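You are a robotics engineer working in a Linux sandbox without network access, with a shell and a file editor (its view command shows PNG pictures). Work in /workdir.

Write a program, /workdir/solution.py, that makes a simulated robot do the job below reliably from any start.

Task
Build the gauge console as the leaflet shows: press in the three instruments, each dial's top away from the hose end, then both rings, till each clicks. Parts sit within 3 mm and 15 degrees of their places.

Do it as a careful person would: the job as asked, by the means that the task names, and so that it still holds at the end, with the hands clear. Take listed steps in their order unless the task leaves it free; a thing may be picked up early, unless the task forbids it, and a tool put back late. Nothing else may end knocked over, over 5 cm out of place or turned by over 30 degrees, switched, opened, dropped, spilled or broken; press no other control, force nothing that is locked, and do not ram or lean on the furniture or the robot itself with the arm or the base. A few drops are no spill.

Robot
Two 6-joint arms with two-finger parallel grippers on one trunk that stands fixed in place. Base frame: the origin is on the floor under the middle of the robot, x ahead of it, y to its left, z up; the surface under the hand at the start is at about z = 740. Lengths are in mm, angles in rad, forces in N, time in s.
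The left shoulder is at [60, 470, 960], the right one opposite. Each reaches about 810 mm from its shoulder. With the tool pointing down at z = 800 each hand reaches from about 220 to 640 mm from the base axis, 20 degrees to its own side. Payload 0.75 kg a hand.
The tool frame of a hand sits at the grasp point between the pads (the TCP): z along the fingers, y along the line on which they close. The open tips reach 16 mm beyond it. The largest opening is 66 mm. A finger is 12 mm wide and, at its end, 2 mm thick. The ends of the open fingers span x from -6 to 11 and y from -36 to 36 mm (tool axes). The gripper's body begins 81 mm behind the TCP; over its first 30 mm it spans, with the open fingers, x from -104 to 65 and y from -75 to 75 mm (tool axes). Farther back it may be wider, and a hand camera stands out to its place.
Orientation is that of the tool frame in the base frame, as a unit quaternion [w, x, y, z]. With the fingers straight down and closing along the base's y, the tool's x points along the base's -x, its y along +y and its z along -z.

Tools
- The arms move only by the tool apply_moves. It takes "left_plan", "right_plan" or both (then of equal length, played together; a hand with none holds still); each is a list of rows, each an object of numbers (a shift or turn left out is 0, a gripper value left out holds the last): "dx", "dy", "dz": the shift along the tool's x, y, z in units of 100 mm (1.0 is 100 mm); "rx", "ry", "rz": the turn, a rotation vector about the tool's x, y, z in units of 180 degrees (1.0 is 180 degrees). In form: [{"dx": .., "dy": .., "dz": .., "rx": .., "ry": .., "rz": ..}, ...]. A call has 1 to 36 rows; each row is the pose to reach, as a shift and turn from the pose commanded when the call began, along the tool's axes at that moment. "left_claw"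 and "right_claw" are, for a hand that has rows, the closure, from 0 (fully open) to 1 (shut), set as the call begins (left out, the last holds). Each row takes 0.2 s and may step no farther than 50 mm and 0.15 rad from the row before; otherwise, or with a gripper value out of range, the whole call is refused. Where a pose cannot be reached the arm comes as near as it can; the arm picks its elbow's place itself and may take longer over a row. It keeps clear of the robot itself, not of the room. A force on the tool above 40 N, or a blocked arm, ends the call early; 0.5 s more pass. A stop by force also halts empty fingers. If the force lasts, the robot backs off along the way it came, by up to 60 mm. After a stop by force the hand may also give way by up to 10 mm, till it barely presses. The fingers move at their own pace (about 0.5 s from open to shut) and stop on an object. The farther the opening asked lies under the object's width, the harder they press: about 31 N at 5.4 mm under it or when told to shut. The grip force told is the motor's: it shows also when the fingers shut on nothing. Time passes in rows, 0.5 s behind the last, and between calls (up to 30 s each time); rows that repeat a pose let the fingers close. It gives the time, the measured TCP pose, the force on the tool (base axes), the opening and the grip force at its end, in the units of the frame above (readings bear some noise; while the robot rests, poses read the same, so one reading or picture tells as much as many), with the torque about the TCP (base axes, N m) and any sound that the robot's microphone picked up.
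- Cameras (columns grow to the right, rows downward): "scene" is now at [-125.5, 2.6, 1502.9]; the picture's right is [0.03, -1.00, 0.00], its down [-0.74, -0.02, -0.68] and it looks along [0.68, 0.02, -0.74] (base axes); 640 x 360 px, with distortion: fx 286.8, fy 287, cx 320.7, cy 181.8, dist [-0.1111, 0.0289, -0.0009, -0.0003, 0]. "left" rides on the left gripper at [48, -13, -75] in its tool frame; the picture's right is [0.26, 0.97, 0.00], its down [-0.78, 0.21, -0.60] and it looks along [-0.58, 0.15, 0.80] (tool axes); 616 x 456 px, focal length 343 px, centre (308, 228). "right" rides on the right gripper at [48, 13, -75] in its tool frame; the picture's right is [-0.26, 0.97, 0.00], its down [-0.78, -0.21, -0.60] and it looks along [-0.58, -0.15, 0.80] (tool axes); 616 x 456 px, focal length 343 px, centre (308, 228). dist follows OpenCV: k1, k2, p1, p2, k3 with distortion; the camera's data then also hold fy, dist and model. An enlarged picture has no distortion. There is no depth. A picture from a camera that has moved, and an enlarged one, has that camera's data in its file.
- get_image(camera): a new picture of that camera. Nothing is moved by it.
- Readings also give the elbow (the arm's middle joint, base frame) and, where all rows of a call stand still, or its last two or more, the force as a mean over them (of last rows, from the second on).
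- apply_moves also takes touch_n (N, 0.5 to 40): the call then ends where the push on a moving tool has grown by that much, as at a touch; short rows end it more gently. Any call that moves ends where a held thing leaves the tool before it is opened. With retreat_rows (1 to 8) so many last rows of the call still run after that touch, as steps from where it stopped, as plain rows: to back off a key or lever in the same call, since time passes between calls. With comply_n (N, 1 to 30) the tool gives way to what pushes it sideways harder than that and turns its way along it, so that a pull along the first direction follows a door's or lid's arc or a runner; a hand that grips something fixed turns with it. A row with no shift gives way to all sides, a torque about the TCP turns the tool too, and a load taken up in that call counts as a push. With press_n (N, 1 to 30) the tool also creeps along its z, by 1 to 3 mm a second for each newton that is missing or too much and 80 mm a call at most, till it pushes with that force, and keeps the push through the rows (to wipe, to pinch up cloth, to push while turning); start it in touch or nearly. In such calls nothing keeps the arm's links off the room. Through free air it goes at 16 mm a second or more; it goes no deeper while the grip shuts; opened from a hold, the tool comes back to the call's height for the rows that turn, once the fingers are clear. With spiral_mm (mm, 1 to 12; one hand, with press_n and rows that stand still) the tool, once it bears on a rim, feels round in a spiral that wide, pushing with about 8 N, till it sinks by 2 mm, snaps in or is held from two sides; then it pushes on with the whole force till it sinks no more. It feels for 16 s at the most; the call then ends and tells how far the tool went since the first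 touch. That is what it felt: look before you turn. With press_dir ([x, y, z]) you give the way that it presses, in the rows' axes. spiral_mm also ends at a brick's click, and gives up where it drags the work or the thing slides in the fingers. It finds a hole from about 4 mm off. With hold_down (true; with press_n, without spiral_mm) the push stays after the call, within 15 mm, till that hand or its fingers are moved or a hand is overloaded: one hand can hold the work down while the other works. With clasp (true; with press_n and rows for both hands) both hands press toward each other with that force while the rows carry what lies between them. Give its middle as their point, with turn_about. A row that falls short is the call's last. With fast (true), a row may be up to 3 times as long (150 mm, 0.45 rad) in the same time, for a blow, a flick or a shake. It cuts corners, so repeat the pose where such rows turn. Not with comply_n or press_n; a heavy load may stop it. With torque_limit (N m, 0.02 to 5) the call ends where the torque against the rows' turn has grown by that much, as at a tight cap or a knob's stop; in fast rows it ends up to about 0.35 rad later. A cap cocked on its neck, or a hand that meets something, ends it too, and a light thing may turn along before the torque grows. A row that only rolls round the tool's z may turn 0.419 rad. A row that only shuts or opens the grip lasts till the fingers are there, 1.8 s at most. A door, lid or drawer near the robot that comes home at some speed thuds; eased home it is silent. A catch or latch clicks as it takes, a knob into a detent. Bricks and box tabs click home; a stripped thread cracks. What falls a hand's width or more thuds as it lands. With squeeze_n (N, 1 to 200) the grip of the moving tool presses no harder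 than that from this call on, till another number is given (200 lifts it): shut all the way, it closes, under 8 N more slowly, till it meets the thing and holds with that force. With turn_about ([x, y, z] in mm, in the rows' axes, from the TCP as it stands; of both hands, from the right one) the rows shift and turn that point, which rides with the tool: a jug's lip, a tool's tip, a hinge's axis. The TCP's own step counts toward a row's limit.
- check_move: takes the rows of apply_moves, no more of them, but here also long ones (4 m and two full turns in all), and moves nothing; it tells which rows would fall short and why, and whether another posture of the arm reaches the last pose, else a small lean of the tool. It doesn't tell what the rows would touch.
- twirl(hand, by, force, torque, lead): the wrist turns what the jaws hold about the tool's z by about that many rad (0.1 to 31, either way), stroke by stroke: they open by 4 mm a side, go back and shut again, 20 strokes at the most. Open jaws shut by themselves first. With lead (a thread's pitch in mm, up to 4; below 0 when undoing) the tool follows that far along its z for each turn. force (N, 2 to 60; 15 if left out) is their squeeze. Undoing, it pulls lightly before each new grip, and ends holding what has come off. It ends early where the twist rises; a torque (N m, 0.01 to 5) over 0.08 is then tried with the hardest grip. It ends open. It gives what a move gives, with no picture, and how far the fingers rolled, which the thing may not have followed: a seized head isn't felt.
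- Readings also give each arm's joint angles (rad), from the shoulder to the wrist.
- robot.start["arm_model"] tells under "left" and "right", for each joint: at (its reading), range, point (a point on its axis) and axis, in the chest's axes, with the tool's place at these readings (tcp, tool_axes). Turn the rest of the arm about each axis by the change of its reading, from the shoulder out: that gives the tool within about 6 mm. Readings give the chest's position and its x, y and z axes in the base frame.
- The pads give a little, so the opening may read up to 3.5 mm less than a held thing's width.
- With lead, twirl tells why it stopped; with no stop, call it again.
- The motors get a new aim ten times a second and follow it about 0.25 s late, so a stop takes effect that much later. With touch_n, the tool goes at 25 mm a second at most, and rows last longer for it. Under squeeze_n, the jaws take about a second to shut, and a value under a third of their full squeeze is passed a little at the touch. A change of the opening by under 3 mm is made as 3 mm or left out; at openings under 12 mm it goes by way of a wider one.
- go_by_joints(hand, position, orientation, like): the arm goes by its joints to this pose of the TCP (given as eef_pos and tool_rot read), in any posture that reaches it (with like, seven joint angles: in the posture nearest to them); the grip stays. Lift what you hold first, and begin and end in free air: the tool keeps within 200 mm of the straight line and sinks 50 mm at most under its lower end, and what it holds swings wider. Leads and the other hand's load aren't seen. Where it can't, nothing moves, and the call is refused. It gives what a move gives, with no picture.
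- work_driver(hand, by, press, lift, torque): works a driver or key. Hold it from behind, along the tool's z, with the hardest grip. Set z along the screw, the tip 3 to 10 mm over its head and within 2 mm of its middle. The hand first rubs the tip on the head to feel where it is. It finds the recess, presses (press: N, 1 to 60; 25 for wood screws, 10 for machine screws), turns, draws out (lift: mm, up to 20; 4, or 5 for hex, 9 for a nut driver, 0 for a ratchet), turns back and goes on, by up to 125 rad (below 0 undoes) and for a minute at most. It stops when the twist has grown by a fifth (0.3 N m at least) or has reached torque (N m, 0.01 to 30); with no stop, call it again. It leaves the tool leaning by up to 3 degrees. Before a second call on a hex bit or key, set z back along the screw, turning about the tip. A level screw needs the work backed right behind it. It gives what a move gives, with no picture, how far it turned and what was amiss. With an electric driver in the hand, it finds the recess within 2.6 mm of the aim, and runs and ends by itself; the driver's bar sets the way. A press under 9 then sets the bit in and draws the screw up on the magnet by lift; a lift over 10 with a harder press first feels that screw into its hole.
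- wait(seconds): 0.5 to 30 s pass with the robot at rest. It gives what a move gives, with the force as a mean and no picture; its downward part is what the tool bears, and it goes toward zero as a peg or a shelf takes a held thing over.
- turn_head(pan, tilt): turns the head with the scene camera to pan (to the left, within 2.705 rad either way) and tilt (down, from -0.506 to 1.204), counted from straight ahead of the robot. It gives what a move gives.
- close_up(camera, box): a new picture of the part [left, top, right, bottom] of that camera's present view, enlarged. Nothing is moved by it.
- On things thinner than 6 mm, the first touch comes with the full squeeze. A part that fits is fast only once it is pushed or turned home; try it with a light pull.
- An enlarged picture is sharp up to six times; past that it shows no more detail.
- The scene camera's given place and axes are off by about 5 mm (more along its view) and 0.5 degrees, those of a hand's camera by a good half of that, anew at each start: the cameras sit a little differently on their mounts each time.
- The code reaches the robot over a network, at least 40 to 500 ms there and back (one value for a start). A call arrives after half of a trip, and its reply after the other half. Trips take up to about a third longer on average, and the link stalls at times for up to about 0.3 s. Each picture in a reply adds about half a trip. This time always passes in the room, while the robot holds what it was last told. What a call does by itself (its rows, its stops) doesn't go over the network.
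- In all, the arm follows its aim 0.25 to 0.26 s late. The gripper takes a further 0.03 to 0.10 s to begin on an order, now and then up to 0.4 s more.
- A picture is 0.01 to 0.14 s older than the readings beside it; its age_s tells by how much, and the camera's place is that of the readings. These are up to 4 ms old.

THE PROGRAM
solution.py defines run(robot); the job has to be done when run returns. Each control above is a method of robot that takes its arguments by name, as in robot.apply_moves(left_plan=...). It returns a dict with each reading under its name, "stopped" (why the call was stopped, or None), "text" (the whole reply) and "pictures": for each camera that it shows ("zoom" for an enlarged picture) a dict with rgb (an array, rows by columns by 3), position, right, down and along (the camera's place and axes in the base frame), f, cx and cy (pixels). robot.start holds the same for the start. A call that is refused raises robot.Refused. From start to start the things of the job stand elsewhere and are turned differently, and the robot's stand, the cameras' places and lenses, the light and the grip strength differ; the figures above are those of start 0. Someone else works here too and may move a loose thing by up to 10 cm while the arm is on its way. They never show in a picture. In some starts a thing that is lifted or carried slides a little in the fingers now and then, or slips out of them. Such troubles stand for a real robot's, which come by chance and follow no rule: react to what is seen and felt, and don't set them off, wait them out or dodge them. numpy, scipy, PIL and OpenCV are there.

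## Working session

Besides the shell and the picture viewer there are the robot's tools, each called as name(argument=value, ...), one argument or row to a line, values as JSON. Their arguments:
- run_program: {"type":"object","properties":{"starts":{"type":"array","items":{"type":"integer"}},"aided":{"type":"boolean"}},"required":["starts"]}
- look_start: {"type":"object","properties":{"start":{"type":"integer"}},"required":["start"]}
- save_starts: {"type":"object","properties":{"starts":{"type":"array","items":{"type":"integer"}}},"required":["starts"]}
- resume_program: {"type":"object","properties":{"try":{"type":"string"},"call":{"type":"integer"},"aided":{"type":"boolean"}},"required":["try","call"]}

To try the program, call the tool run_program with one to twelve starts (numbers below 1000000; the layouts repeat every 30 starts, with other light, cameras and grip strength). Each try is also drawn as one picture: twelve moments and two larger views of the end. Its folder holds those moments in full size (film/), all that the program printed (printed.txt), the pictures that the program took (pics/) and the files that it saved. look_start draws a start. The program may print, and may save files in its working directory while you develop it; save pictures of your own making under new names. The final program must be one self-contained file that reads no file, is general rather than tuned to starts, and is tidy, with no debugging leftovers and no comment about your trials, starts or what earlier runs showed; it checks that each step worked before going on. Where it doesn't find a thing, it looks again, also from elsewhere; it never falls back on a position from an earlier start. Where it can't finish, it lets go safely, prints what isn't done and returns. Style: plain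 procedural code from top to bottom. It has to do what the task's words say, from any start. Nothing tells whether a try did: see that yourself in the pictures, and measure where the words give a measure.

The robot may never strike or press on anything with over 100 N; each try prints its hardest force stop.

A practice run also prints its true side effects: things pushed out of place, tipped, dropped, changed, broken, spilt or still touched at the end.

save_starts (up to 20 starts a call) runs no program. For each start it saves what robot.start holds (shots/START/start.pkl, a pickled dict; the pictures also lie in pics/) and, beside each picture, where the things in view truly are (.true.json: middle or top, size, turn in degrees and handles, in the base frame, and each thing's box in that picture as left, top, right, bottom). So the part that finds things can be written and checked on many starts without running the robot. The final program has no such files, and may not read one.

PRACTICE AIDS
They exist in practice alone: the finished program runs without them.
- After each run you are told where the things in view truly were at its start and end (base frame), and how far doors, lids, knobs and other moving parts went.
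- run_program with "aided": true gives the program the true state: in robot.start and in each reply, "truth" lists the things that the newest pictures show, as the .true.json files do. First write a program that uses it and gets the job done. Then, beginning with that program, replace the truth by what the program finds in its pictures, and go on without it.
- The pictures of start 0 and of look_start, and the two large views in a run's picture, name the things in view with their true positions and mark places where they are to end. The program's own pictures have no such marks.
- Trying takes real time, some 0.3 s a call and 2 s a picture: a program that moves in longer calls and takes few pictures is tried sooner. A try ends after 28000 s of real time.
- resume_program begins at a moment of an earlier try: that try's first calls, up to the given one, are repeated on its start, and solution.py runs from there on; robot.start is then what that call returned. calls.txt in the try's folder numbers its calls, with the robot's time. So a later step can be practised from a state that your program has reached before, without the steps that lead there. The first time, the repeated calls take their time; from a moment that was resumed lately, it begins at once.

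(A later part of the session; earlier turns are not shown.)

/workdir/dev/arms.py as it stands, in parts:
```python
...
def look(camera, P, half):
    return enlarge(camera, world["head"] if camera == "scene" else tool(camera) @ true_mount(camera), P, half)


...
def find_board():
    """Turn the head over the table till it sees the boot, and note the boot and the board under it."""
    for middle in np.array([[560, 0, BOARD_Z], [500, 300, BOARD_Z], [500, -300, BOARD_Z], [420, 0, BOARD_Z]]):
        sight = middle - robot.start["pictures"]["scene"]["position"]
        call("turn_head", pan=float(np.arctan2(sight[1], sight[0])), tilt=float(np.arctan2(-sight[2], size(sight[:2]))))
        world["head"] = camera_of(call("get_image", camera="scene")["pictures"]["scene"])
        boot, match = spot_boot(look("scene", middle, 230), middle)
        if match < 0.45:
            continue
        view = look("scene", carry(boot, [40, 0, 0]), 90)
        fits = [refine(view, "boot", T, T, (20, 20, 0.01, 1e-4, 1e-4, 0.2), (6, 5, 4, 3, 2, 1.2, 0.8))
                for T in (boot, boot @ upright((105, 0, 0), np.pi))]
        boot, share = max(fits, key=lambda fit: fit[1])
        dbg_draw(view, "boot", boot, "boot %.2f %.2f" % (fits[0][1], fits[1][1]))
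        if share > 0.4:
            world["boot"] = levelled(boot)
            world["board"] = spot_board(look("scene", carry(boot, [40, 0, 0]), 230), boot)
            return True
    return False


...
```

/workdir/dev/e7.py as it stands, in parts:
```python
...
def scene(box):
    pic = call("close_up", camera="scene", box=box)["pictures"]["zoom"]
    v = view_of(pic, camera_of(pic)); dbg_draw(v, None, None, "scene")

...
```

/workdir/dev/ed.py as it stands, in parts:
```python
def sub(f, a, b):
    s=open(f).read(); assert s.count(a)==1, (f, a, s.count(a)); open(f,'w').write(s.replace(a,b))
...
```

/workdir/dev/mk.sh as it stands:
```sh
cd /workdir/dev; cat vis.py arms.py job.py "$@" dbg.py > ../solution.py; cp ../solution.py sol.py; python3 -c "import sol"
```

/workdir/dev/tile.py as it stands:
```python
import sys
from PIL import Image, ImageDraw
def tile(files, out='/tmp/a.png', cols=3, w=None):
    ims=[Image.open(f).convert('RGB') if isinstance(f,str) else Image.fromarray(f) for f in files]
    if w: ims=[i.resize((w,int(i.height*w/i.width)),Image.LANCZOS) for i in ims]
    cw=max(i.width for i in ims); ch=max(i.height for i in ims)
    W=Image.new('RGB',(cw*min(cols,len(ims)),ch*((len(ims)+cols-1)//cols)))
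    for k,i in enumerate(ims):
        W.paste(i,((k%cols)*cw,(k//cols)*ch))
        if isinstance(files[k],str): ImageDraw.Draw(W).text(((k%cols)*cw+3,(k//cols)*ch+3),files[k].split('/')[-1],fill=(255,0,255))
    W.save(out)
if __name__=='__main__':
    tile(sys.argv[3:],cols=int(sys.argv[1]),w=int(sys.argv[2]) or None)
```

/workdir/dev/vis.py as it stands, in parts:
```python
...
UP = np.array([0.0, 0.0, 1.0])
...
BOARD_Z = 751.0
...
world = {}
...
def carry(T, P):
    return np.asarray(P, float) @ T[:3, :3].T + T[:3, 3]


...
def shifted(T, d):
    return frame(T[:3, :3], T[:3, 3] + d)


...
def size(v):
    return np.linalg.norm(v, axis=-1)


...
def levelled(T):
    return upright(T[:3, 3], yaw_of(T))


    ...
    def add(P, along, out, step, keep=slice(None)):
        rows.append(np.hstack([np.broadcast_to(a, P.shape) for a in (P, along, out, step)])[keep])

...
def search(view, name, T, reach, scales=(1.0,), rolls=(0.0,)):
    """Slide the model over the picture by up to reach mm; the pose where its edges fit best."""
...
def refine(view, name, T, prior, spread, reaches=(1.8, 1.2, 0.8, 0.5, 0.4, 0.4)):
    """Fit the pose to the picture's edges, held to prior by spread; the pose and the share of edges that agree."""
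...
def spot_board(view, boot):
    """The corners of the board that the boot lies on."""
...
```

```bash
cd /workdir/dev; cat job.py
```

```text
# ---------------------------------------------------------------- planning

def seat_of(name, boot):
    """Where the middle of the part's underside belongs, with x toward its dial's top."""
    part = PARTS[name]
    return boot @ upright((CUP_X[part["cup"]], 0, CUP_FLOOR + SHOULDER_H * ("bore" in part)))


def things(but):
    """What stands on the board apart from the part named, as upright cylinders: x, y, radius and top."""
    rows = [(*carry(world["boot"], [x, 0, 0])[:2], r + CUP_WALL, BOARD_Z + BOOT_H) for x, r in zip(CUP_X, CUP_R)]
    rows += [(*carry(world["boot"], [x, 0, 0])[:2], 9, BOARD_Z + BOOT_H) for x in (-40, -58)]
    places = {**loose, **{name: seat_of(name, world["boot"]) for name in fitted}}
    return np.array(rows + [(*T[:2, 3], PARTS[name]["r"], T[2, 3] + PARTS[name]["h"]) for name, T in places.items() if name != but])


def hand_balls(opening):
    """The hand in its tool frame as rows of middle and radius, the fingers' ends first."""
    rows = [(3 + edge * (4.8 + 0.21 * back - r), side * (opening / 2 + r), 17.5 - back, r)
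            for back, r in ((3, 2), (11, 3.5), (20, 5), (32, 7.5), (47, 10), (64, 11), (82, 12)) for edge in (-1, 1) for side in (-1, 1)]
    rows += [(0, y, -97, 26) for y in (-54, -18, 18, 54)] + [(51, y, -87, 17) for y in (-13, 13)]
    return np.array(rows + [(-82, 0, -118, 32), (-45, 0, -130, 22), (0, 0, -145, 34), (0, 0, -195, 40)], float)


def spare(P, radii, cylinders):
    """The least room between balls at P and the cylinders."""
    aside = size(P[..., None, :2] - cylinders[:, :2]) - cylinders[:, 2]
    above = P[..., None, 2] - cylinders[:, 3]
    return ((np.hypot(np.maximum(aside, 0), np.maximum(above, 0))).min(-1) - radii).min(-1)


def opening_for(name):
    return min(66.0, 2 * PARTS[name]["r"] + 18)


def tip_of(name):
    """How much farther the hand leans to tip the part: an instrument goes in near edge first, a ring far edge first."""
    return -TIP if "bore" in PARTS[name] else TIP


def holding(name, heading, lean):
    """The tool's axes and place for holding a part whose underside's middle is at the origin."""
    R = leaning(heading, lean)
    return R, UP * (9.0 if "bore" in PARTS[name] else 21.5) - R @ GRIP


def ease(hand, name, foot, headings):
    """How easily, by lean and heading, the hand holds the part at foot; below zero it cannot."""
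    a = arm[hand]
    R, tcp = holding(name, headings, LEANS)
    wrist = foot + tcp - R[..., 2] * a["lengths"][2] - a["errors"][9:12]
    _, dip, bend = np.moveaxis(arm_angles(hand, wrist), -1, 0)
    tipped = arm_angles(hand, wrist + (R - leaning(headings, LEANS + tip_of(name)))[..., 2] * (a["lengths"][2] + 12))[..., 2]
    under = -unit((wrist - a["shoulder"]) * [1, 1, 0]) * np.sin(dip + bend)[..., None] - UP * np.cos(dip + bend)[..., None]
    askew = abs(wrap(headings - heading_to(hand, foot)))
    room = np.min([(a["range"][1, 1] - a["zero"][1] - dip + a["errors"][1] - 0.02) * 100, (np.minimum(bend, tipped) - 0.25) * 30, (2.4 - bend) * 30,
                   ((under * R[..., 2]).sum(-1) - a["errors"][4] - 0.14) * 70, (2.2 - askew + 0 * bend) * 20], 0)
    able, balls = room > 0, hand_balls(opening_for(name))
    P = foot + tcp[able][:, None] + balls[:, :3] @ R[able].transpose(0, 2, 1)
    near = things(name)
    own = size(near[:, :2] - foot[:2]) < 8
    free = np.minimum(spare(P, balls[:, 3], near[~own]), (P[:, 12:, 2] - balls[12:, 3] - BOARD_Z).min(-1))
    room[able] = np.minimum(room[able], 2 * free)
    return np.where(room > 0, np.minimum(room, 9) + 8 * (1 - LEANS) + 2.2 - askew, -1.0)


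def best_leg(hand, name, start, goal, any_turn):
    """The easiest way for one hand to take the part from start to goal: its ease, the grip, and both poses."""
    swing = 0.0 if any_turn else yaw_of(goal) - yaw_of(start)
    put = ease(hand, name, goal[:3, 3], HEADINGS)
    take = ease(hand, name, start[:3, 3], HEADINGS - swing) if put.max() > 0 else put
    taken = take.max(1, keepdims=True) if any_turn else take
    both = np.where(np.minimum(taken, put) > 0, 0.9 * np.minimum(taken, put) + 0.05 * (taken + put), -1.0)
    row, column = np.unravel_index(both.argmax(), both.shape)
    if any_turn:
        start = upright(start[:3, 3], yaw_of(goal) + HEADINGS[take[row].argmax()] - HEADINGS[column])
    held = inv(frame(*holding(name, HEADINGS[column] - yaw_of(goal), LEANS[row, 0])))
    return dict(ease=both.max(), hand=hand, planned=held, held=held, start=start, goal=goal, home=False)


def easiest_leg(name, start, goal, any_turn):
    return max((best_leg(hand, name, start, goal, any_turn) for hand in HANDS), key=lambda leg: leg["ease"])


def free_spots(name):
    """Places on the board where the part would stand well clear of everything else."""
    low, high, r = world["board"].min(0), world["board"].max(0), PARTS[name]["r"]
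    spots = np.stack(np.meshgrid(np.arange(low[0], high[0], 20), np.arange(low[1], high[1], 20), [BOARD_Z]), -1).reshape(-1, 3)
    return spots[(on_board(spots) > r + 12) & (spare(spots[:, None], r, things(name)) > 22)]


def resting_place(name, leg):
    """The nearest free spot on which the hand can stand the part that it holds, else the place it came from."""
    hand, balls, spots = leg["hand"], hand_balls(opening_for(name)), free_spots(name)
    here = tool(hand) @ leg["held"]
    for spot in spots[np.argsort(size(spots - here[:3, 3]))]:
        T = upright(spot, yaw_of(here)) @ inv(leg["held"])
        if spare(carry(T, balls[:, :3]), balls[:, 3], things(name)) > 5 and posture(hand, T)[1] > 0.1:
            return upright(spot, yaw_of(here))
    return leg["start"]


def plan(name, start):
    """The next leg of the part's way: to its seat, or else to a free spot from which a hand can take it there."""
    ring, seat = "bore" in PARTS[name], seat_of(name, world["boot"])
    direct = dict(easiest_leg(name, start, seat, ring), home=True)
    if direct["ease"] > 9:
        return direct
    spots = free_spots(name)
    best = (direct["ease"] + 1 if direct["ease"] > 0 else -np.inf, direct)
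    for spot in spots[np.argsort(size(spots - start[:3, 3]) + size(spots - seat[:3, 3]))][:70]:
        onward = easiest_leg(name, upright(spot), seat, True)
        if onward["ease"] < max(best[0], 0):
            continue
        swing = wrap(yaw_of(onward["start"]) - yaw_of(start))
        for share in (1.0,) if ring else (1.0, 0.5):
            leg = easiest_leg(name, start, upright(spot, yaw_of(start) + share * swing), ring)
            score = min(leg["ease"], onward["ease"]) - size(spot - start[:3, 3]) / 150 - 30 * (1 - share)
            if leg["ease"] > 0 and score > best[0]:
                best = (score, leg)
    return best[1] if best[1]["ease"] > 0 else None


def arm_balls(hand, T, opening):
    balls, places = hand_balls(opening), links(hand, posture(hand, T)[0])[1]
    fore = places[4] + np.outer(np.linspace(0.15, 1, 7), places[2] - places[4])
    return np.vstack([np.c_[carry(T, balls[:, :3]), balls[:, 3]], np.c_[fore, np.full(7, 38.0)]])


def clearance(A, B):
    return (size(A[:, None, :3] - B[:, :3]) - A[:, None, 3] - B[:, 3]).min()


def lookout(hand, P, busy):
    """A pose from which this hand's camera has a free view of P, clear of the other arm now and when it is busy there."""
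    best, radial = (-np.inf, None), heading_to(hand, P)
    along, avoid = np.linspace(0.2, 1, 17)[:, None], np.vstack([busy, arm_balls(other(hand), tool(other(hand)), 66)])
    for distance in (230, 270, 320):
        for swing in np.radians([-45, -30, -15, 0, 15, 30, 45, 60]) * -np.sign(arm[hand]["shoulder"][1]):
            for lean in (0.2, 0.35, 0.5, 0.65):
                T = facing(hand, P, distance, radial + swing, lean, 0.3)
                if posture(hand, T)[1] < 0.2:
                    continue
                balls, eye = arm_balls(hand, T, 66), carry(T, true_mount(hand)[:3, 3])
                free = clearance(np.hstack([P + along * (eye - P), 28 * (1 - along)]), busy)
                room = min(clearance(balls, avoid), world["board"][:, 0].max() + 80 - (balls[:, 0] + balls[:, 3]).max())
                score = min(free, 10) + min(room - 50, 0) - distance / 30 - 12 * lean
                if room > 25 and score > best[0]:
                    best = (score, T)
                    dbg_keep("watch", "%.1f free %.1f room %.0f d %d swing %.2f lean %.2f" % (score, free, room, distance, swing, lean))
    dbg_flush()
    return best[1]


def route(hand, name, held, goal):
    """Tool poses that take the held part to goal, as low as the things on the way allow."""
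    start, balls, near = tool(hand) @ held, hand_balls(2 * PARTS[name]["r"]), things(name)
    rim = carry(held, rays(16) * PARTS[name]["r"])
    points, radii = np.vstack([balls[:, :3], rim]), np.r_[balls[:, 3], np.zeros(16)]
    for z in max(start[2, 3], goal[2, 3]) + np.arange(0, 70, 5):
        A, B = (shifted(T, UP * (z - T[2, 3])) for T in (start, goal))
        if min(spare(carry(T @ inv(held), points), radii, near) for T in line(A, B, 10)) > 11:
            break
    return [T @ inv(held) for T in [A] + line(A, B, 35) + [goal]]


# ---------------------------------------------------------------- handling the parts

def spot_loose(camera, P):
    """Note where this camera shows the loose parts around P; the names of those that it shows."""
    view = look(camera, P, 190)
    spots = {name: spot_part(view, name) for name in PARTS if name not in fitted}
    dbg("spots", camera, [(n[:9], p[:2].round().astype(int).tolist(), round(float(m), 2)) for n, (p, m) in spots.items()])
    dbg_draw(view, None, None, "survey")
    shown = {name: upright(place) for name, (place, match) in spots.items() if match > 0.45}
    loose.update(shown)
    return list(shown)


def survey(name):
    """Look for the part with the head camera, then from above with the hands' cameras; its pose, or None."""
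    middle = np.r_[world["board"].mean(0), BOARD_Z]
    for camera, aside in (("scene", 0), ("left", 40), ("right", -40), ("left", 190), ("right", -190)):
        P = middle + [0, aside, 0]
        for hand in HANDS:
            if hand != camera:
                park(hand)
        if camera == "scene" or move(camera, [facing(camera, P, 300, heading_to(camera, P), 0.3, 0.0)], step=40, opening=66):
            T = see(camera, name, loose[name], 3) if name in spot_loose(camera, P) else None
            if T is not None:
                return T
    return None


def has(hand, name):
    """Whether the fingers stand as wide as they do on this part."""
    part = PARTS[name]
    return 2 * part.get("neck", part["r"]) - 6 < now[hand + "_gripper_width"] < 2 * part["r"] + 3 and now[hand + "_finger_force"] > 5


def check_grip(camera, name, leg):
    """See where the part really sits in the fingers and note it in the leg; its pose, or None if it is gone."""
    hand = leg["hand"]
    seen = see(camera, name, tool(hand) @ leg["held"], 8, 0.5 * (camera != hand)) if has(hand, name) else None
    if seen is not None:
        dbg("grip by", camera, deg(gap(seen, tool(hand) @ leg["held"])), "from planned", deg(gap(inv(leg["planned"]) @ inv(tool(hand)) @ seen, np.eye(4))))
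        leg["held"] = inv(tool(hand)) @ seen
    return seen


def hover(name, leg):
    """Bring the open hand over the part; the part's pose as the hand's camera sees it there, or None."""
    hand, T = leg["hand"], leg["start"] @ inv(leg["held"])
    T = shifted(T, T[:3, 2] * 42 / T[2, 2])
    return see(hand, name, leg["start"], 25) if move(hand, [shifted(T, UP * 40), T], opening=opening_for(name)) else None


def take(name, leg, T):
    """Close in on the part at T by sight and grip it; whether the fingers hold it."""
    hand, held, trail = leg["hand"], leg["held"], np.zeros(3)
    for distances in [(18,), (0,)] + [(14, 0)] * 6:
        path = [shifted(T, 0.6 * UP - trail) @ inv(held) @ upright(-UP * distance) for distance in distances]
        seen = see(hand, name, T, 6, 0) if move(hand, path, step=8, hold=4) else None
        if seen is None:
            return False
        T, off = levelled(seen), gap(tool(hand) @ held, seen)
        dbg("part", T[:3, 3], "yaw %.0f tilt %.1f" % (np.degrees(yaw_of(T)), np.degrees(tilt_of(seen))), "off", off[:3], tr(name))
        if size(off[:2]) < 2.6 and -0.8 < off[2] < 2.2:
            break
        trail += 0.5 * (gap(tool(hand), path[-1])[:3] - trail)
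    grip(hand, 0)
    dbg("width", now[hand + "_gripper_width"], now[hand + "_finger_force"])
    leg["held"] = inv(tool(hand)) @ T
    leg["held"][1, 3] = 0
    return has(hand, name)


def well_held(leg):
    """Whether the part sits in the fingers as planned, so that they can press it home without touching the boot."""
    slip = inv(leg["planned"]) @ leg["held"]
    return -4 < slip[2, 3] < 2.2 and size(slip[:2, 3]) < 6 and tilt_of(slip) < 0.12


def let_go(hand, name):
    grip(hand, opening_for(name) - 4 * (opening_for(name) < 66))
    rise(hand, 45)


def set_down(name, leg, goal):
    """Carry the part to a spot, lower it till it stands and let it go."""
    hand = leg["hand"]
    if move(hand, route(hand, name, leg["held"], shifted(goal, UP * 12)), step=20):
        check_grip(hand, name, leg)
    if has(hand, name):
        move(hand, [goal @ inv(leg["held"])], step=6, hold=2, load=1.5)
    let_go(hand, name)


def press_home(hand):
    """Push down ever harder till it clicks, then ease off."""
    before = caught()
    for force in (12, 17, 21, 25, 28, 31, 33, 34):
        if caught() > before or not bear(hand, force):
            break
    for force in (13, 5):
        if now[hand + "_contact_force"][2] > force:
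            bear(hand, force)


def way_in(name, seat, held):
    """The level way toward the robot, and the tipped part's pose over the seat before it slides that way."""
    back = -unit((seat @ inv(held))[:3, 2] * [1, 1, 0])
    return back, nudge(seat, np.r_[-3.5 * back + UP * (PARTS[name]["entry"] + 7), np.cross(UP, back) * tip_of(name)])


def sink(leg, R, back):
    """Turn the held part to the axes R while it goes down a little under a light load."""
    hand = leg["hand"]
    T = frame(R, (tool(hand) @ leg["held"])[:3, 3] - 2.5 * UP + 0.8 * back)
    return move(hand, [T @ inv(leg["held"])], step=4, hold=2, load=3.5)


def work_in(name, leg, seat):
    """Dab the tipped part along the rim till its low edge meets the wall and it drops, then level and sink it."""
    hand, held = leg["hand"], leg["held"]
    back, over = way_in(name, seat, held)
    heights = [PARTS[name]["entry"] + 3]
    for along in np.arange(-1, 10, 2):
        T = shifted(over, back * along + UP * (seat[2, 3] + heights[-1] - 0.5 - over[2, 3]))
        if not move(hand, [T @ inv(held), shifted(T, back - 3 * UP) @ inv(held)], step=4, hold=2, load=3):
            return False
        heights.append(gap(tool(hand) @ held, seat)[2])
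        dbg("  slide", along, "%.1f" % (gap(tool(hand) @ held, seat)[:3] @ back), "h %.1f" % heights[-1], "F %.1f %.1f" % (-back @ now[hand + "_contact_force"], now[hand + "_contact_force"][2]))
        if heights[-1] < max(heights[1] - 5.5, 4):
            break
    for share in (0.6, 0.2, 0):
        if not sink(leg, turn(np.cross(UP, back) * tip_of(name) * share) @ seat[:3, :3], back):
            return False
        dbg("  sink", share, "%.1f" % (gap(tool(hand) @ held, seat)[:3] @ back), "h %.1f" % (gap(tool(hand) @ held, seat)[2]), "F %.1f %.1f" % (-back @ now[hand + "_contact_force"], now[hand + "_contact_force"][2]))
    return True


def watch_seat(name, leg):
    """Set the free hand's camera to watch the part's seat; the seat's pose as it sees it, or None."""
    hand, eye, part = leg["hand"], other(leg["hand"]), PARTS[name]
    busy = np.vstack([arm_balls(hand, shifted(leg["goal"], UP * z) @ inv(leg["held"]), 2 * part["r"]) for z in (0, 30)])
    W = lookout(eye, leg["goal"][:3, 3] + UP * part["h"], busy)
    boot = see_boot(eye, 12) if W is not None and move(eye, [W], step=40, hold=3, opening=66) else None
    if boot is None:
        return None
    dbg("boot by watcher", deg(gap(boot, world["boot"])))
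    if "bore" not in part:
        return levelled(seat_of(name, boot))
    below = next(each for each in fitted if PARTS[each]["cup"] == part["cup"])
    seen = see(eye, below, seat_of(below, boot), 4, 0.5)
    dbg("below", None if seen is None else deg(gap(seen, seat_of(below, boot))))
    return None if seen is None else upright(carry(seen, UP * SHOULDER_H), yaw_of(leg["goal"]))


def enter(name, leg, seat):
    """Line the part up over its seat under the other hand's camera and work it in; whether it went in."""
    hand, eye, over = leg["hand"], other(leg["hand"]), way_in(name, seat, leg["held"])[1]
    path = route(hand, name, leg["held"], shifted(over, UP * 6))
    for _ in range(12):
        seen = check_grip(eye, name, leg) if move(hand, path, step=20 if len(path) > 1 else 5, hold=2) else None
        if seen is None or tilt_of(inv(leg["planned"]) @ leg["held"]) > 0.2:
            return False
        off = gap(seen, over)
        dbg("at", deg(off), tr(name))
        if size(off[:2]) < 2 and size(off[3:5]) < 0.035 and abs(off[5]) < 0.08 and off[2] > -5:
            seen = check_grip(eye, name, leg) if work_in(name, leg, seat) else None
            if seen is None:
                return False
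            dbg("in", deg(gap(seen, seat)), tr(name))
            if gap(seen, seat)[2] < PARTS[name]["entry"] / 2 + 0.5:
                return True
        path = [over @ inv(leg["held"])]
    return False


def sits(name, seen, seat):
    """Whether the part was seen down in its seat, level, and with its dial's top the right way."""
    if seen is None:
        return False
    off = gap(seen, seat)
    return size(off[:2]) < 10 and off[2] < 4.5 and tilt_of(seen) < 0.1 and ("bore" in PARTS[name] or abs(off[5]) < 0.2)


def install(name, leg):
    """Put the held part into its seat, press it and let go; whether it is then seen to sit right."""
    seat = watch_seat(name, leg)
    if seat is None or not enter(name, leg, seat):
        return False
    press_home(leg["hand"])
    let_go(leg["hand"], name)
    seen = see(other(leg["hand"]), name, seat, 10, 0.5)
    dbg("seated", sounds, None if seen is None else deg(gap(seen, seat)), tr(name))
    return sits(name, seen, seat)


def press_afresh(name):
    """Press a seated instrument with the shut fingertips, or a ring in a new grip; False if it is not in its seat."""
    part, seat = PARTS[name], seat_of(name, world["boot"])
    leg = easiest_leg(name, seat, seat, True)
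    hand, R = leg["hand"], (seat @ inv(leg["held"]))[:3, :3]
    dbg("PRESS AGAIN", name, leg["hand"], leg["ease"])
    park(other(hand))
    seen = hover(name, leg)
    if not sits(name, seen, seat):
        return False
    if "bore" in part:
        if take(name, leg, upright(seen[:3, 3], yaw_of(leg["start"]))):
            press_home(hand)
        let_go(hand, name)
    else:
        T = frame(R, carry(seen, UP * part["h"]) - R @ FINGERTIP)
        if move(hand, [shifted(T, UP * 10)], step=10, hold=4, opening=0) and move(hand, [T], step=4, hold=2, load=3):
            press_home(hand)
        rise(hand, 30)
    return True


def press_again():
    """If the last part has not clicked, or any has popped loose, press once more; whether all in the boot have clicked."""
    for name in 3 * (fitted if "pop" in sounds else fitted[-1:]):
        covered = name not in fitted or any(PARTS[each]["cup"] == PARTS[name]["cup"] for each in fitted[fitted.index(name) + 1:])
        if caught() < len(fitted) and not covered and not press_afresh(name):
            fitted.remove(name)
    return caught() >= len(fitted)


def fit(name):
    """Bring one part into its seat, looking for it afresh after every leg and every mishap; whether it got there."""
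    start = None
    for _ in range(12):
        start = survey(name) if start is None else start
        leg = None if start is None else plan(name, levelled(start))
        if leg is None:
            start = None
            continue
        hand = leg["hand"]
        dbg("PLAN", name, hand, "home" if leg["home"] else "stage", "ease %.1f" % leg["ease"], "lean %.0f" % np.degrees(np.arccos(-leg["held"][2, 2])), leg["start"][:3, 3], leg["goal"][:3, 3], "%.0f %.0f" % (np.degrees(yaw_of(leg["start"])), np.degrees(yaw_of(leg["goal"]))))
        park(other(hand))
        start = hover(name, leg)
        dbg("hover", None if start is None else deg(gap(start, leg["start"])), tr(name))
        if start is None or size(gap(start, leg["start"])[:3]) > 15 or abs(gap(start, leg["start"])[5]) > 0.25:
            continue
        leg["start"], start, place = levelled(start), None, None
        if take(name, leg, leg["start"]) and rise(hand, 18) and check_grip(hand, name, leg) is not None and well_held(leg):
            spot_loose("scene", np.r_[world["board"].mean(0), BOARD_Z])
            if leg["home"] and install(name, leg):
                fitted.append(name)
                loose.pop(name)
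                return True
            if not leg["home"] and spare(leg["goal"][None, :3, 3], PARTS[name]["r"], things(name)) > 5:
                place = leg["goal"]
        if has(hand, name):
            set_down(name, leg, resting_place(name, leg) if place is None else place)
        elif now[hand + "_gripper_width"] < 2 * PARTS[name]["r"] + 3:
            rise(hand, 25)
    return False


def run(given):
    global robot
    robot = given
    now.update(robot.start)
    for hand in HANDS:
        load_arm(hand)
        park(hand)
    if find_board() and all([calibrate(hand) for hand in HANDS]):
        for _ in range(3 * len(PARTS)):
            if not press_again() or len(fitted) == len(PARTS) or not fit(next(name for name in PARTS if name not in fitted)):
                break
    for hand in HANDS:
        park(hand)
    missing = [name for name in PARTS if name not in fitted]
    if missing or caught() < len(fitted):
        print("Not done: " + ", ".join(missing or ["one part has not clicked home"]))
    else:
        print("The console is built.")
```

```bash
cd /workdir/dev; cat dbg.py; cat sm.py; cat show.py; cat t_scene.py; cat e10.py; ls ../runs ../shots | head -100
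```

```text
import pickle, time
np.set_printoptions(precision=2, suppress=True, linewidth=220)
LOG, DRAWN, TRUTH = [], [], {}
NAMES = {"pressure gauge capsule": "pressure gauge", "depth gauge capsule": "depth gauge", "compass capsule": "compass", "gauge guard ring": "guard ring", "compass bezel": "compass bezel"}
_call = call
def call(method, **a):
    r = _call(method, **a)
    if "heard" not in r: now.pop("heard", None)
    for t in r.get("truth", []) or []:
        if t["name"] in NAMES: TRUTH[NAMES[t["name"]]] = t
    LOG.append((method, a, {k: v for k, v in r.items() if k not in ("pictures",)}))
    extra = [l for l in r["text"].split("\n") if l.split(":")[0] not in r and "joints allow" not in l and method not in ("close_up", "get_image")]
    new = {k: v for k, v in r.items() if k not in robot.start and "joints allow" not in k and "mean force" not in k and "cx and" not in k and k not in ("taken", "truth")}
    if extra or r.get("stopped") or new: dbg("   !", method, r.get("stopped"), extra, new)
    return r
OUT = []
def dbg(*a):
    OUT.append("%6.1f " % now.get("time", 0) + " ".join(("%.2f" % x if isinstance(x, (float, np.floating)) else str(x)) for x in a))
KEEP = []
def dbg_keep(*a): KEEP[:] = a
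def dbg_flush(): dbg(*KEEP); KEEP[:] = []
def deg(d): return np.r_[d[:3], np.degrees(d[3:])]
def tr(name):
    t = TRUTH.get(name); return t and "T%s %d %s" % (np.array(t["centre"]).astype(int), t.get("yaw", 0), t.get("tilt"))
def dbg_draw(view, name, T, label):
    DRAWN.append(dict(rgb=view["rgb"].astype(np.uint8), pose=view["pose"], f=view["f"], centre=view["centre"], name=name, T=T, label=label, time=now.get("time"), truth=dict(TRUTH), fitted=list(fitted),
                      uv=edges_in(view, name, T)[1] if name is not None else np.zeros((0, 2)), now={k: v for k, v in now.items() if k not in ("pictures", "truth", "text")}))
def dbg_see(camera, name, T): dbg_draw(look(camera, carry(T, UP * 20), 50), name, T, "top")
_run = run
def run(r):
    for t in r.start.get("truth", []) or []:
        if t["name"] in NAMES: TRUTH[NAMES[t["name"]]] = t
    t0 = time.process_time()
    try:
        _run(r)
    finally:
        dbg("cpu", time.process_time() - t0)
        open("dbg.txt", "w").write("\n".join(OUT) + "\n")
        pickle.dump(dict(log=LOG, drawn=DRAWN, arm=arm, world=world), open("log.pkl", "wb"))
"""sm.py RUN : one line a start"""
import sys,glob,re,pickle,numpy as np
for f in sorted(glob.glob("../runs/%s*/dbg.txt"%sys.argv[1]), key=lambda s:int(re.search(r"start(\d+)",s)[1])):
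    L=open(f).read().split("\n"); out=[]
    for l in L:
        w=l.split()
        if len(w)<2: continue
        k=w[1]
        if k=="PLAN": out.append(" | %s%s%s@%s "%(w[2][0].upper() if "bezel" not in l else "B", "l" if " left " in l else "r", "" if " home " in l else "s", w[0].split(".")[0]))
        elif k=="PRESS": out.append(" | AGAIN ")
        elif k=="hover": out.append("h" if "None" not in w[2] else "h?")
        elif k=="part": out.append(".")
        elif k=="width": out.append("g")
        elif k=="at": out.append("a")
        elif k=="slide": out.append("-")
        elif k=="in": out.append("i?" if w[2]=="None" else "i%.0f"%float(re.findall(r"-?[\d.]+",l.split("[")[1])[2]))
        elif k=="bear" and "snap" in l or k=="bear" and "pop" in l: out.append("(%s %s r%.2f)"%(" ".join(re.findall("snap|pop",l)).replace("snap","S"),l.split(",")[2].split("]")[0].strip(),float(l.split("room")[1].split()[0])))
        elif k=="seated": out.append("?" if "] None" in l else "")
        elif k=="UNREACHABLE": out.append("U")
        elif k=="!" and not re.search(r"None \[\] \{'heard': '(snap|, )*'\}",l): out.append("<%s>"%re.sub(r"\s+"," ",l.split("!")[1]).replace("apply_moves","")[:70])
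        elif k=="cpu": out.append(" | t=%s cpu %s"%(w[0],w[2]))
    print(re.search(r"start(\d+)",f)[1], "".join(out))
import sys,glob,pickle,cv2,numpy as np
from tile import tile
d=glob.glob(f'/workdir/runs/{sys.argv[1]}*')[0]; D=pickle.load(open(d+'/log.pkl','rb'))['drawn']
if len(sys.argv)<3:
    print(' | '.join(f"{i} {x['time']:.0f}s {x['label']}" for i,x in enumerate(D))); sys.exit()
idx=eval('np.r_['+sys.argv[2]+']'); cols=int(sys.argv[3]); w=int(sys.argv[4]); ims=[]
for i in idx:
    if i>=len(D): break
    x=D[i]; im=(255*(x['rgb']/255.)**.7).astype(np.uint8)
    for q in x['uv']: cv2.circle(im,(int(np.clip(q[0],-9,2000)*16),int(np.clip(q[1],-9,2000)*16)),20 if w>=500 else 30,(255,0,255),-1,cv2.LINE_AA,4)
    cv2.putText(im,f"{i} {x['time']:.0f}s {x['label']}",(4,22),0,.7,(0,255,0),2); ims.append(im)
tile(ims,cols=cols,w=w)
import pickle,time,numpy as np
import vis
from vis import *
vis.dbg_draw=lambda v,n,T,l: out.append(l)
np.set_printoptions(precision=1,suppress=True,linewidth=200)
for s in range(2,12):
    D=pickle.load(open(f'../runs/009_start{s}/log.pkl','rb'))['drawn']
    V=[dict(rgb=d['rgb'].astype(np.float32),soft=cv2.GaussianBlur(np.sqrt(d['rgb'].astype(np.float32)*255),(0,0),.8),pose=d['pose'],f=d['f'],centre=d['centre']) for d in D[:4]]
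    t=time.time()
    B,sc=spot_boot(V[0],(560,0)); t=time.time()-t
    B2,sh=refine(V[2],'boot',B,B,(20,20,.01,1e-4,1e-4,.2),reaches=(5,4,3,2,1.2,.8))
    world['boot']=B; world['board'],world['colour']=spot_board(V[0],B)
    print(s,B[:2,3],np.degrees(yaw_of(B)).round(),'%.2f'%sc,'%.1fs'%t,world['board'].min(0).round(),world['board'].max(0).round(),on_board(B[:3,3]).round(),end=' | ')
    for n in PARTS:
        p,sc=spot_part(V[0],n); out=[]
        T=fit_part(V[2] if p[1]>20 else V[3],n,upright(p),5,(10,10,.01,1e-4,1e-4))
        print(p[:2].astype(int),'%.2f'%sc,out[0][9:],None if T is None else int(np.degrees(yaw_of(T))),end=' ')
    print()


def run(given):
    global robot
    robot = given
    now.update(robot.start)
    rng = np.random.default_rng(int(abs(now["left_eef_pos"][2]) * 10))
    for hand in HANDS:
        load_arm(hand); park(hand)
    find_board(); [calibrate(hand) for hand in HANDS]
    names = list(PARTS)
    if rng.random() < 0.35:
        for name in names[:3]: fit(name)
        names = names[3:]
    else:
        names = names[2::-1]
    for name in names:
        for _ in range(4):
            start = survey(name)
            leg = None if start is None else plan(name, levelled(start))
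            if leg is None: continue
            hand = leg["hand"]; park(other(hand)); start = hover(name, leg)
            if start is None or size(gap(start, leg["start"])[:3]) > 15: continue
            if not (take(name, leg, levelled(start)) and rise(hand, 18)): continue
            if not leg["home"]:
                set_down(name, leg, leg["goal"]); continue
            path = route(hand, name, leg["held"], shifted(way_in(name, leg["goal"], leg["held"])[1], UP * 6))
            path = [T for A, B in zip(path, path[1:]) for T in line(A, B, 3)]
            d = rng.uniform(0, 50)
            k = next(i for i, T in enumerate(path) if size(gap(T @ leg["held"], leg["goal"])[:2]) < max(d, 5))
            move(hand, path[:k:8] + [shifted(path[k], -UP * rng.uniform(0, 8))], step=20)
            grip(hand, 66); rise(hand, 60); park(hand)
            view = look("scene", np.r_[world["board"].mean(0), BOARD_Z], 190); dbg_draw(view, None, None, "DROP scene " + name)
            P = leg["goal"][:3, 3]
            for eye in HANDS:
                move(eye, [facing(eye, P, 260, heading_to(eye, P), 0.3, 0.1)], step=40, opening=66)
                dbg_draw(look(eye, P, 110), None, None, "DROP %s %s" % (eye, name)); park(eye)
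            dbg("DROP", name, d, tr(name)); print("DROP", name, "%.0f" % d, tr(name))
            loose[name] = upright(np.array(TRUTH[name]["centre"]) + world["boot"][:3, 3] - [525, 20, 751] - UP * PARTS[name]["h"] / 2) if name in TRUTH else loose[name]
            break
../runs:
002_start1
004_start26
005_start0
006_start1
007_start1
008_start1
009_start10
009_start11
009_start2
009_start3
009_start4
009_start5
009_start6
009_start7
009_start8
009_start9
010_start1
011_start1
012_start1
013_start1
014_start1
014_start2
014_start3
015_start1
015_start4
016_start1
017_start0
017_start2
017_start3
017_start5
017_start6
017_start7
018_start10
018_start3
018_start5
018_start6
018_start8
018_start9
019_start10
019_start12
019_start13
019_start5
019_start6
019_start8
020_start13
020_start14
020_start15
020_start8
021_start13
021_start14
021_start8
022_start16
022_start17
022_start18
022_start19
022_start20
022_start21
022_start22
022_start23

../shots:
0
1
10
11
12
13
14
15
16
17
18
19
2
20
21
22
23
24
25
26
27
28
29
3
4
5
6
7
8
9
```

```bash
cd /workdir/dev; ls ../runs/022_start18 ../runs/022_start18/pics; cat ../runs/022_start18/printed.txt | head -30; python3 show.py 022_start18
```

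```text
../runs/022_start18:
calls.txt
dbg.txt
film
film.png
log.pkl
pics
printed.txt
solution.py

../runs/022_start18/pics:
000_left.json
000_left.png
000_right.json
000_right.png
000_scene.json
000_scene.png
004_scene.json
004_scene.png
005_zoom.json
005_zoom.png
006_zoom.json
006_zoom.png
008_scene.json
008_scene.png
009_zoom.json
009_zoom.png
010_zoom.json
010_zoom.png
012_scene.json
012_scene.png
013_zoom.json
013_zoom.png
014_zoom.json
014_zoom.png
016_scene.json
016_scene.png
017_zoom.json
017_zoom.png
018_zoom.json
018_zoom.png
020_left.json
020_left.png
Traceback (most recent call last):
  File "solution.py", line 1247, in run
    _run(r)
    ~~~~^^^
  File "solution.py", line 1180, in run
    find_board(); [calibrate(hand) for hand in HANDS]
                   ~~~~~~~~~^^^^^^
  File "solution.py", line 706, in calibrate
    boot = world["boot"] @ middle
           ~~~~~^^^^^^^^
KeyError: 'boot'
0 5s boot 0.34 0.13 | 1 8s boot 0.39 0.11 | 2 12s boot 0.28 0.14 | 3 15s boot 0.31 0.18 | 4 20s fingers 0.82
```

```bash
cd /workdir/dev; python3 show.py 022_start18 0,1,2,3 2 616
```

```text
(no output)
```

View /tmp/a.png

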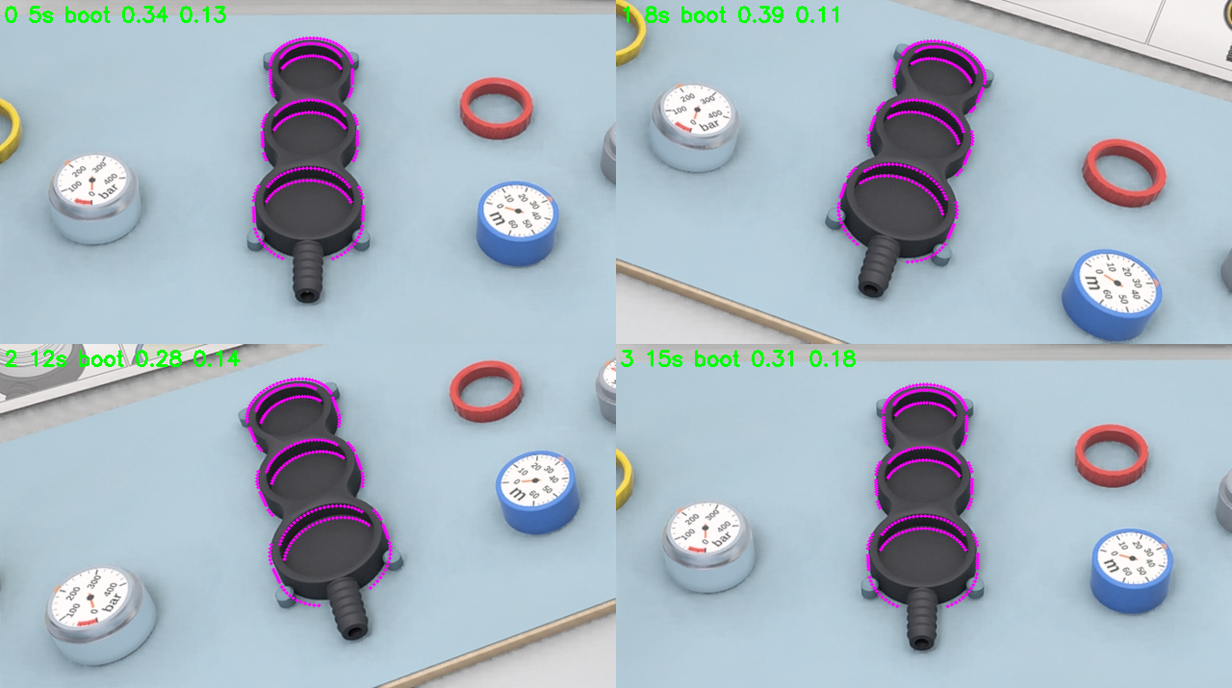

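```bash
cd /workdir/dev; cat > t_sc2.py <<'E'
import pickle,glob,re,numpy as np,sys
import vis
from vis import *
np.set_printoptions(precision=1,suppress=True,linewidth=200)
seen=set()
for f in sorted(glob.glob('../runs/0[12]*/log.pkl'))[::-1]:
    s=int(re.search(r'start(\d+)',f)[1])
    if s in seen: continue
    try: D=pickle.load(open(f,'rb'))['drawn']
    except Exception as e: continue
    ds=[d for d in D if d['name']=='boot' and d['pose'][2,3]>1300]
    if not ds: continue
    seen.add(s); d=ds[0]
    v=dict(rgb=d['rgb'].astype(np.float32),soft=cv2.GaussianBlur(np.sqrt(d['rgb'].astype(np.float32)*255),(0,0),.8),pose=d['pose'],f=d['f'],centre=d['centre'])
    T,sh=refine(v,'boot',d['T'],d['T'],(40,40,40,1e-4,1e-4,.2),reaches=(3,3,2,2,1.2,.8,.8))
    print(s,d['label'],d['T'][:3,3],'free',T[:3,3],'%.2f'%sh,'cam',d['pose'][:3,3],'scale %.3f'%(size(T[:3,3]-d['pose'][:3,3])/size(d['T'][:3,3]-d['pose'][:3,3])))
E
python3 t_sc2.py; python3 - <<'E'
import json,glob
for s in (0,18):
    f=glob.glob(f'/workdir/shots/{s}/**/*scene.true.json',recursive=True)[0]
    j=json.load(open(f))
    for t in (j if isinstance(j,list) else j.get('things',j)):
        print(s,{k:v for k,v in t.items() if k in('name','centre','top','size')})
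E
```

```text
23 boot 0.85 0.20 [519.9  17.4 751. ] free [519.5  17.5 751.3] 0.83 cam [-124.2   -3.1 1504.9] scale 1.000
22 boot 0.72 0.19 [513.1  15.2 751. ] free [519.5  15.3 744.6] 0.85 cam [-125.9    3.2 1502.1] scale 1.009
21 boot 0.51 0.18 [529.5  19.5 751. ] free [520.7  19.6 759.8] 0.87 cam [-124.9   -1.1 1503.6] scale 0.988
20 boot 0.86 0.20 [514.7  12.1 751. ] free [516.5  12.2 749.1] 0.89 cam [-125.3    1.2 1503.1] scale 1.003
19 boot 0.39 0.21 [549.6  23.2 751. ] free [534.9  22.7 765.4] 0.86 cam [-125.2   -2.8 1503.2] scale 0.980
18 boot 0.34 0.13 [506.4  11.6 751. ] free [527.   11.8 729.8] 0.82 cam [-124.8    0.2 1503.8] scale 1.030
17 boot 0.55 0.10 [516.2  26.7 751. ] free [530.   27.  737.4] 0.83 cam [-126.5   -0.2 1501.2] scale 1.020
16 boot 0.91 0.21 [511.6  14.1 751. ] free [510.   14.1 752.7] 0.89 cam [-124.2    1.5 1504.8] scale 0.998
8 boot 0.75 0.18 [514.2  15.4 751. ] free [521.   15.5 744.3] 0.86 cam [-126.3   -1.7 1501.5] scale 1.010
14 boot 0.84 0.15 [521.3  27.1 751. ] free [521.5  27.1 750.8] 0.84 cam [-126.    -1.3 1502. ] scale 1.000
13 boot 0.82 0.26 [511.8  15.9 751. ] free [516.3  16.  746.5] 0.86 cam [-125.5   -2.1 1502.7] scale 1.006
15 boot 0.85 0.18 [528.2  16.7 751. ] free [528.3  16.7 750.9] 0.86 cam [-125.     2.  1503.5] scale 1.000
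6 boot 0.90 0.22 [520.4  18.6 751. ] free [521.1  18.6 750.2] 0.94 cam [-126.3    0.5 1501.4] scale 1.001
5 boot 0.76 0.21 [531.6  24.4 751. ] free [525.5  24.2 757.1] 0.91 cam [-124.9   -1.6 1503.6] scale 0.991
12 boot 0.63 0.21 [512.9  24.5 751. ] free [523.9  24.8 739.9] 0.83 cam [-124.8   -0.9 1503.9] scale 1.016
10 boot 0.85 0.20 [517.1  18.  751. ] free [522.2  18.1 746. ] 0.86 cam [-125.2   -0.2 1503.4] scale 1.007
9 boot 0.89 0.19 [519.5  22.5 751. ] free [521.3  22.6 749.1] 0.87 cam [-124.5   -0.5 1504.1] scale 1.003
3 boot 0.72 0.22 [517.2  21.6 751. ] free [525.1  22.  743.3] 0.89 cam [-125.7    1.8 1502.6] scale 1.011
7 boot 0.91 0.24 [521.4  18.2 751. ] free [522.3  18.2 750.1] 0.89 cam [-125.8    0.8 1502.3] scale 1.001
2 boot 0.75 0.23 [520.2  12.2 751. ] free [526.8  12.3 744.5] 0.88 cam [-126.7   -0.2 1500.9] scale 1.009
0 boot 0.86 0.15 [533.5  21.8 751. ] free [534.1  21.8 750.4] 0.84 cam [-125.4   -0.2 1502.9] scale 1.001
1 boot 0.86 0.19 [534.5  14.6 751. ] free [529.9  14.5 755.6] 0.89 cam [-124.5    3.  1504.4] scale 0.994
4 boot 0.92 0.15 [532.1  15.9 751. ] free [529.7  15.8 753.5] 0.89 cam [-125.6   -4.  1502.7] scale 0.997
0 {'name': 'pressure gauge capsule', 'centre': [530.0, 145.0, 765.0], 'size': [52.0, 52.0, 29.0]}
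0 {'name': 'depth gauge capsule', 'centre': [510.0, -100.0, 763.0], 'size': [46.0, 46.0, 24.0]}
0 {'name': 'compass capsule', 'centre': [565.0, -175.0, 765.0], 'size': [40.0, 40.0, 29.0]}
0 {'name': 'gauge guard ring', 'centre': [590.0, 225.0, 756.0], 'size': [56.0, 56.0, 11.0]}
0 {'name': 'compass bezel', 'centre': [610.0, -95.0, 756.0], 'size': [45.0, 45.0, 11.0]}
0 {'name': 'console boot', 'centre': [560.0, 20.0, 760.0], 'size': [63.0, 200.0, 18.0]}
0 {'name': 'console job board', 'centre': [565.0, 20.0, 750.0], 'size': [560.0, 280.0, 21.0]}
0 {'name': 'blue hose', 'centre': [502.0, -405.0, 744.0]}
18 {'name': 'pressure gauge capsule', 'centre': [530.0, 145.0, 765.0], 'size': [52.0, 52.0, 29.0]}
18 {'name': 'depth gauge capsule', 'centre': [510.0, -100.0, 763.0], 'size': [46.0, 46.0, 24.0]}
18 {'name': 'compass capsule', 'centre': [565.0, -175.0, 765.0], 'size': [40.0, 40.0, 29.0]}
18 {'name': 'gauge guard ring', 'centre': [590.0, 225.0, 756.0], 'size': [56.0, 56.0, 11.0]}
18 {'name': 'compass bezel', 'centre': [610.0, -95.0, 756.0], 'size': [45.0, 45.0, 11.0]}
18 {'name': 'console boot', 'centre': [560.0, 20.0, 760.0], 'size': [63.0, 200.0, 18.0]}
18 {'name': 'console job board', 'centre': [565.0, 20.0, 750.0], 'size': [560.0, 280.0, 21.0]}
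18 {'name': 'blue hose', 'centre': [502.0, -405.0, 744.0]}
```

```bash
cd /workdir/dev; cat ed.py; python3 - <<'E'
from ed import *
sub('arms.py','''        fits = [refine(view, "boot", T, T, (20, 20, 0.01, 1e-4, 1e-4, 0.2), (6, 5, 4, 3, 2, 1.2, 0.8))''','''        fits = [refine(view, "boot", T, T, (30, 30, 30, 1e-4, 1e-4, 0.2), (6, 5, 4, 3, 2, 2, 1.2, 0.8, 0.8))''')
sub('arms.py','''            world["boot"] = levelled(boot)
            world["board"] = spot_board(look("scene", carry(boot, [40, 0, 0]), 230), boot)''','''            world["head"], world["boot"] = (shifted(T, UP * (BOARD_Z - boot[2, 3])) for T in (world["head"], levelled(boot)))
            world["board"] = spot_board(look("scene", carry(world["boot"], [40, 0, 0]), 230), world["boot"])''')
E
sh mk.sh
```

```text
def sub(f, a, b):
    s=open(f).read(); assert s.count(a)==1, (f, a, s.count(a)); open(f,'w').write(s.replace(a,b))
def between(f, a, b, new):
    s=open(f).read(); i=s.index(a); j=s.index(b, i+1) if b else len(s); open(f,'w').write(s[:i]+new+s[j:])
```

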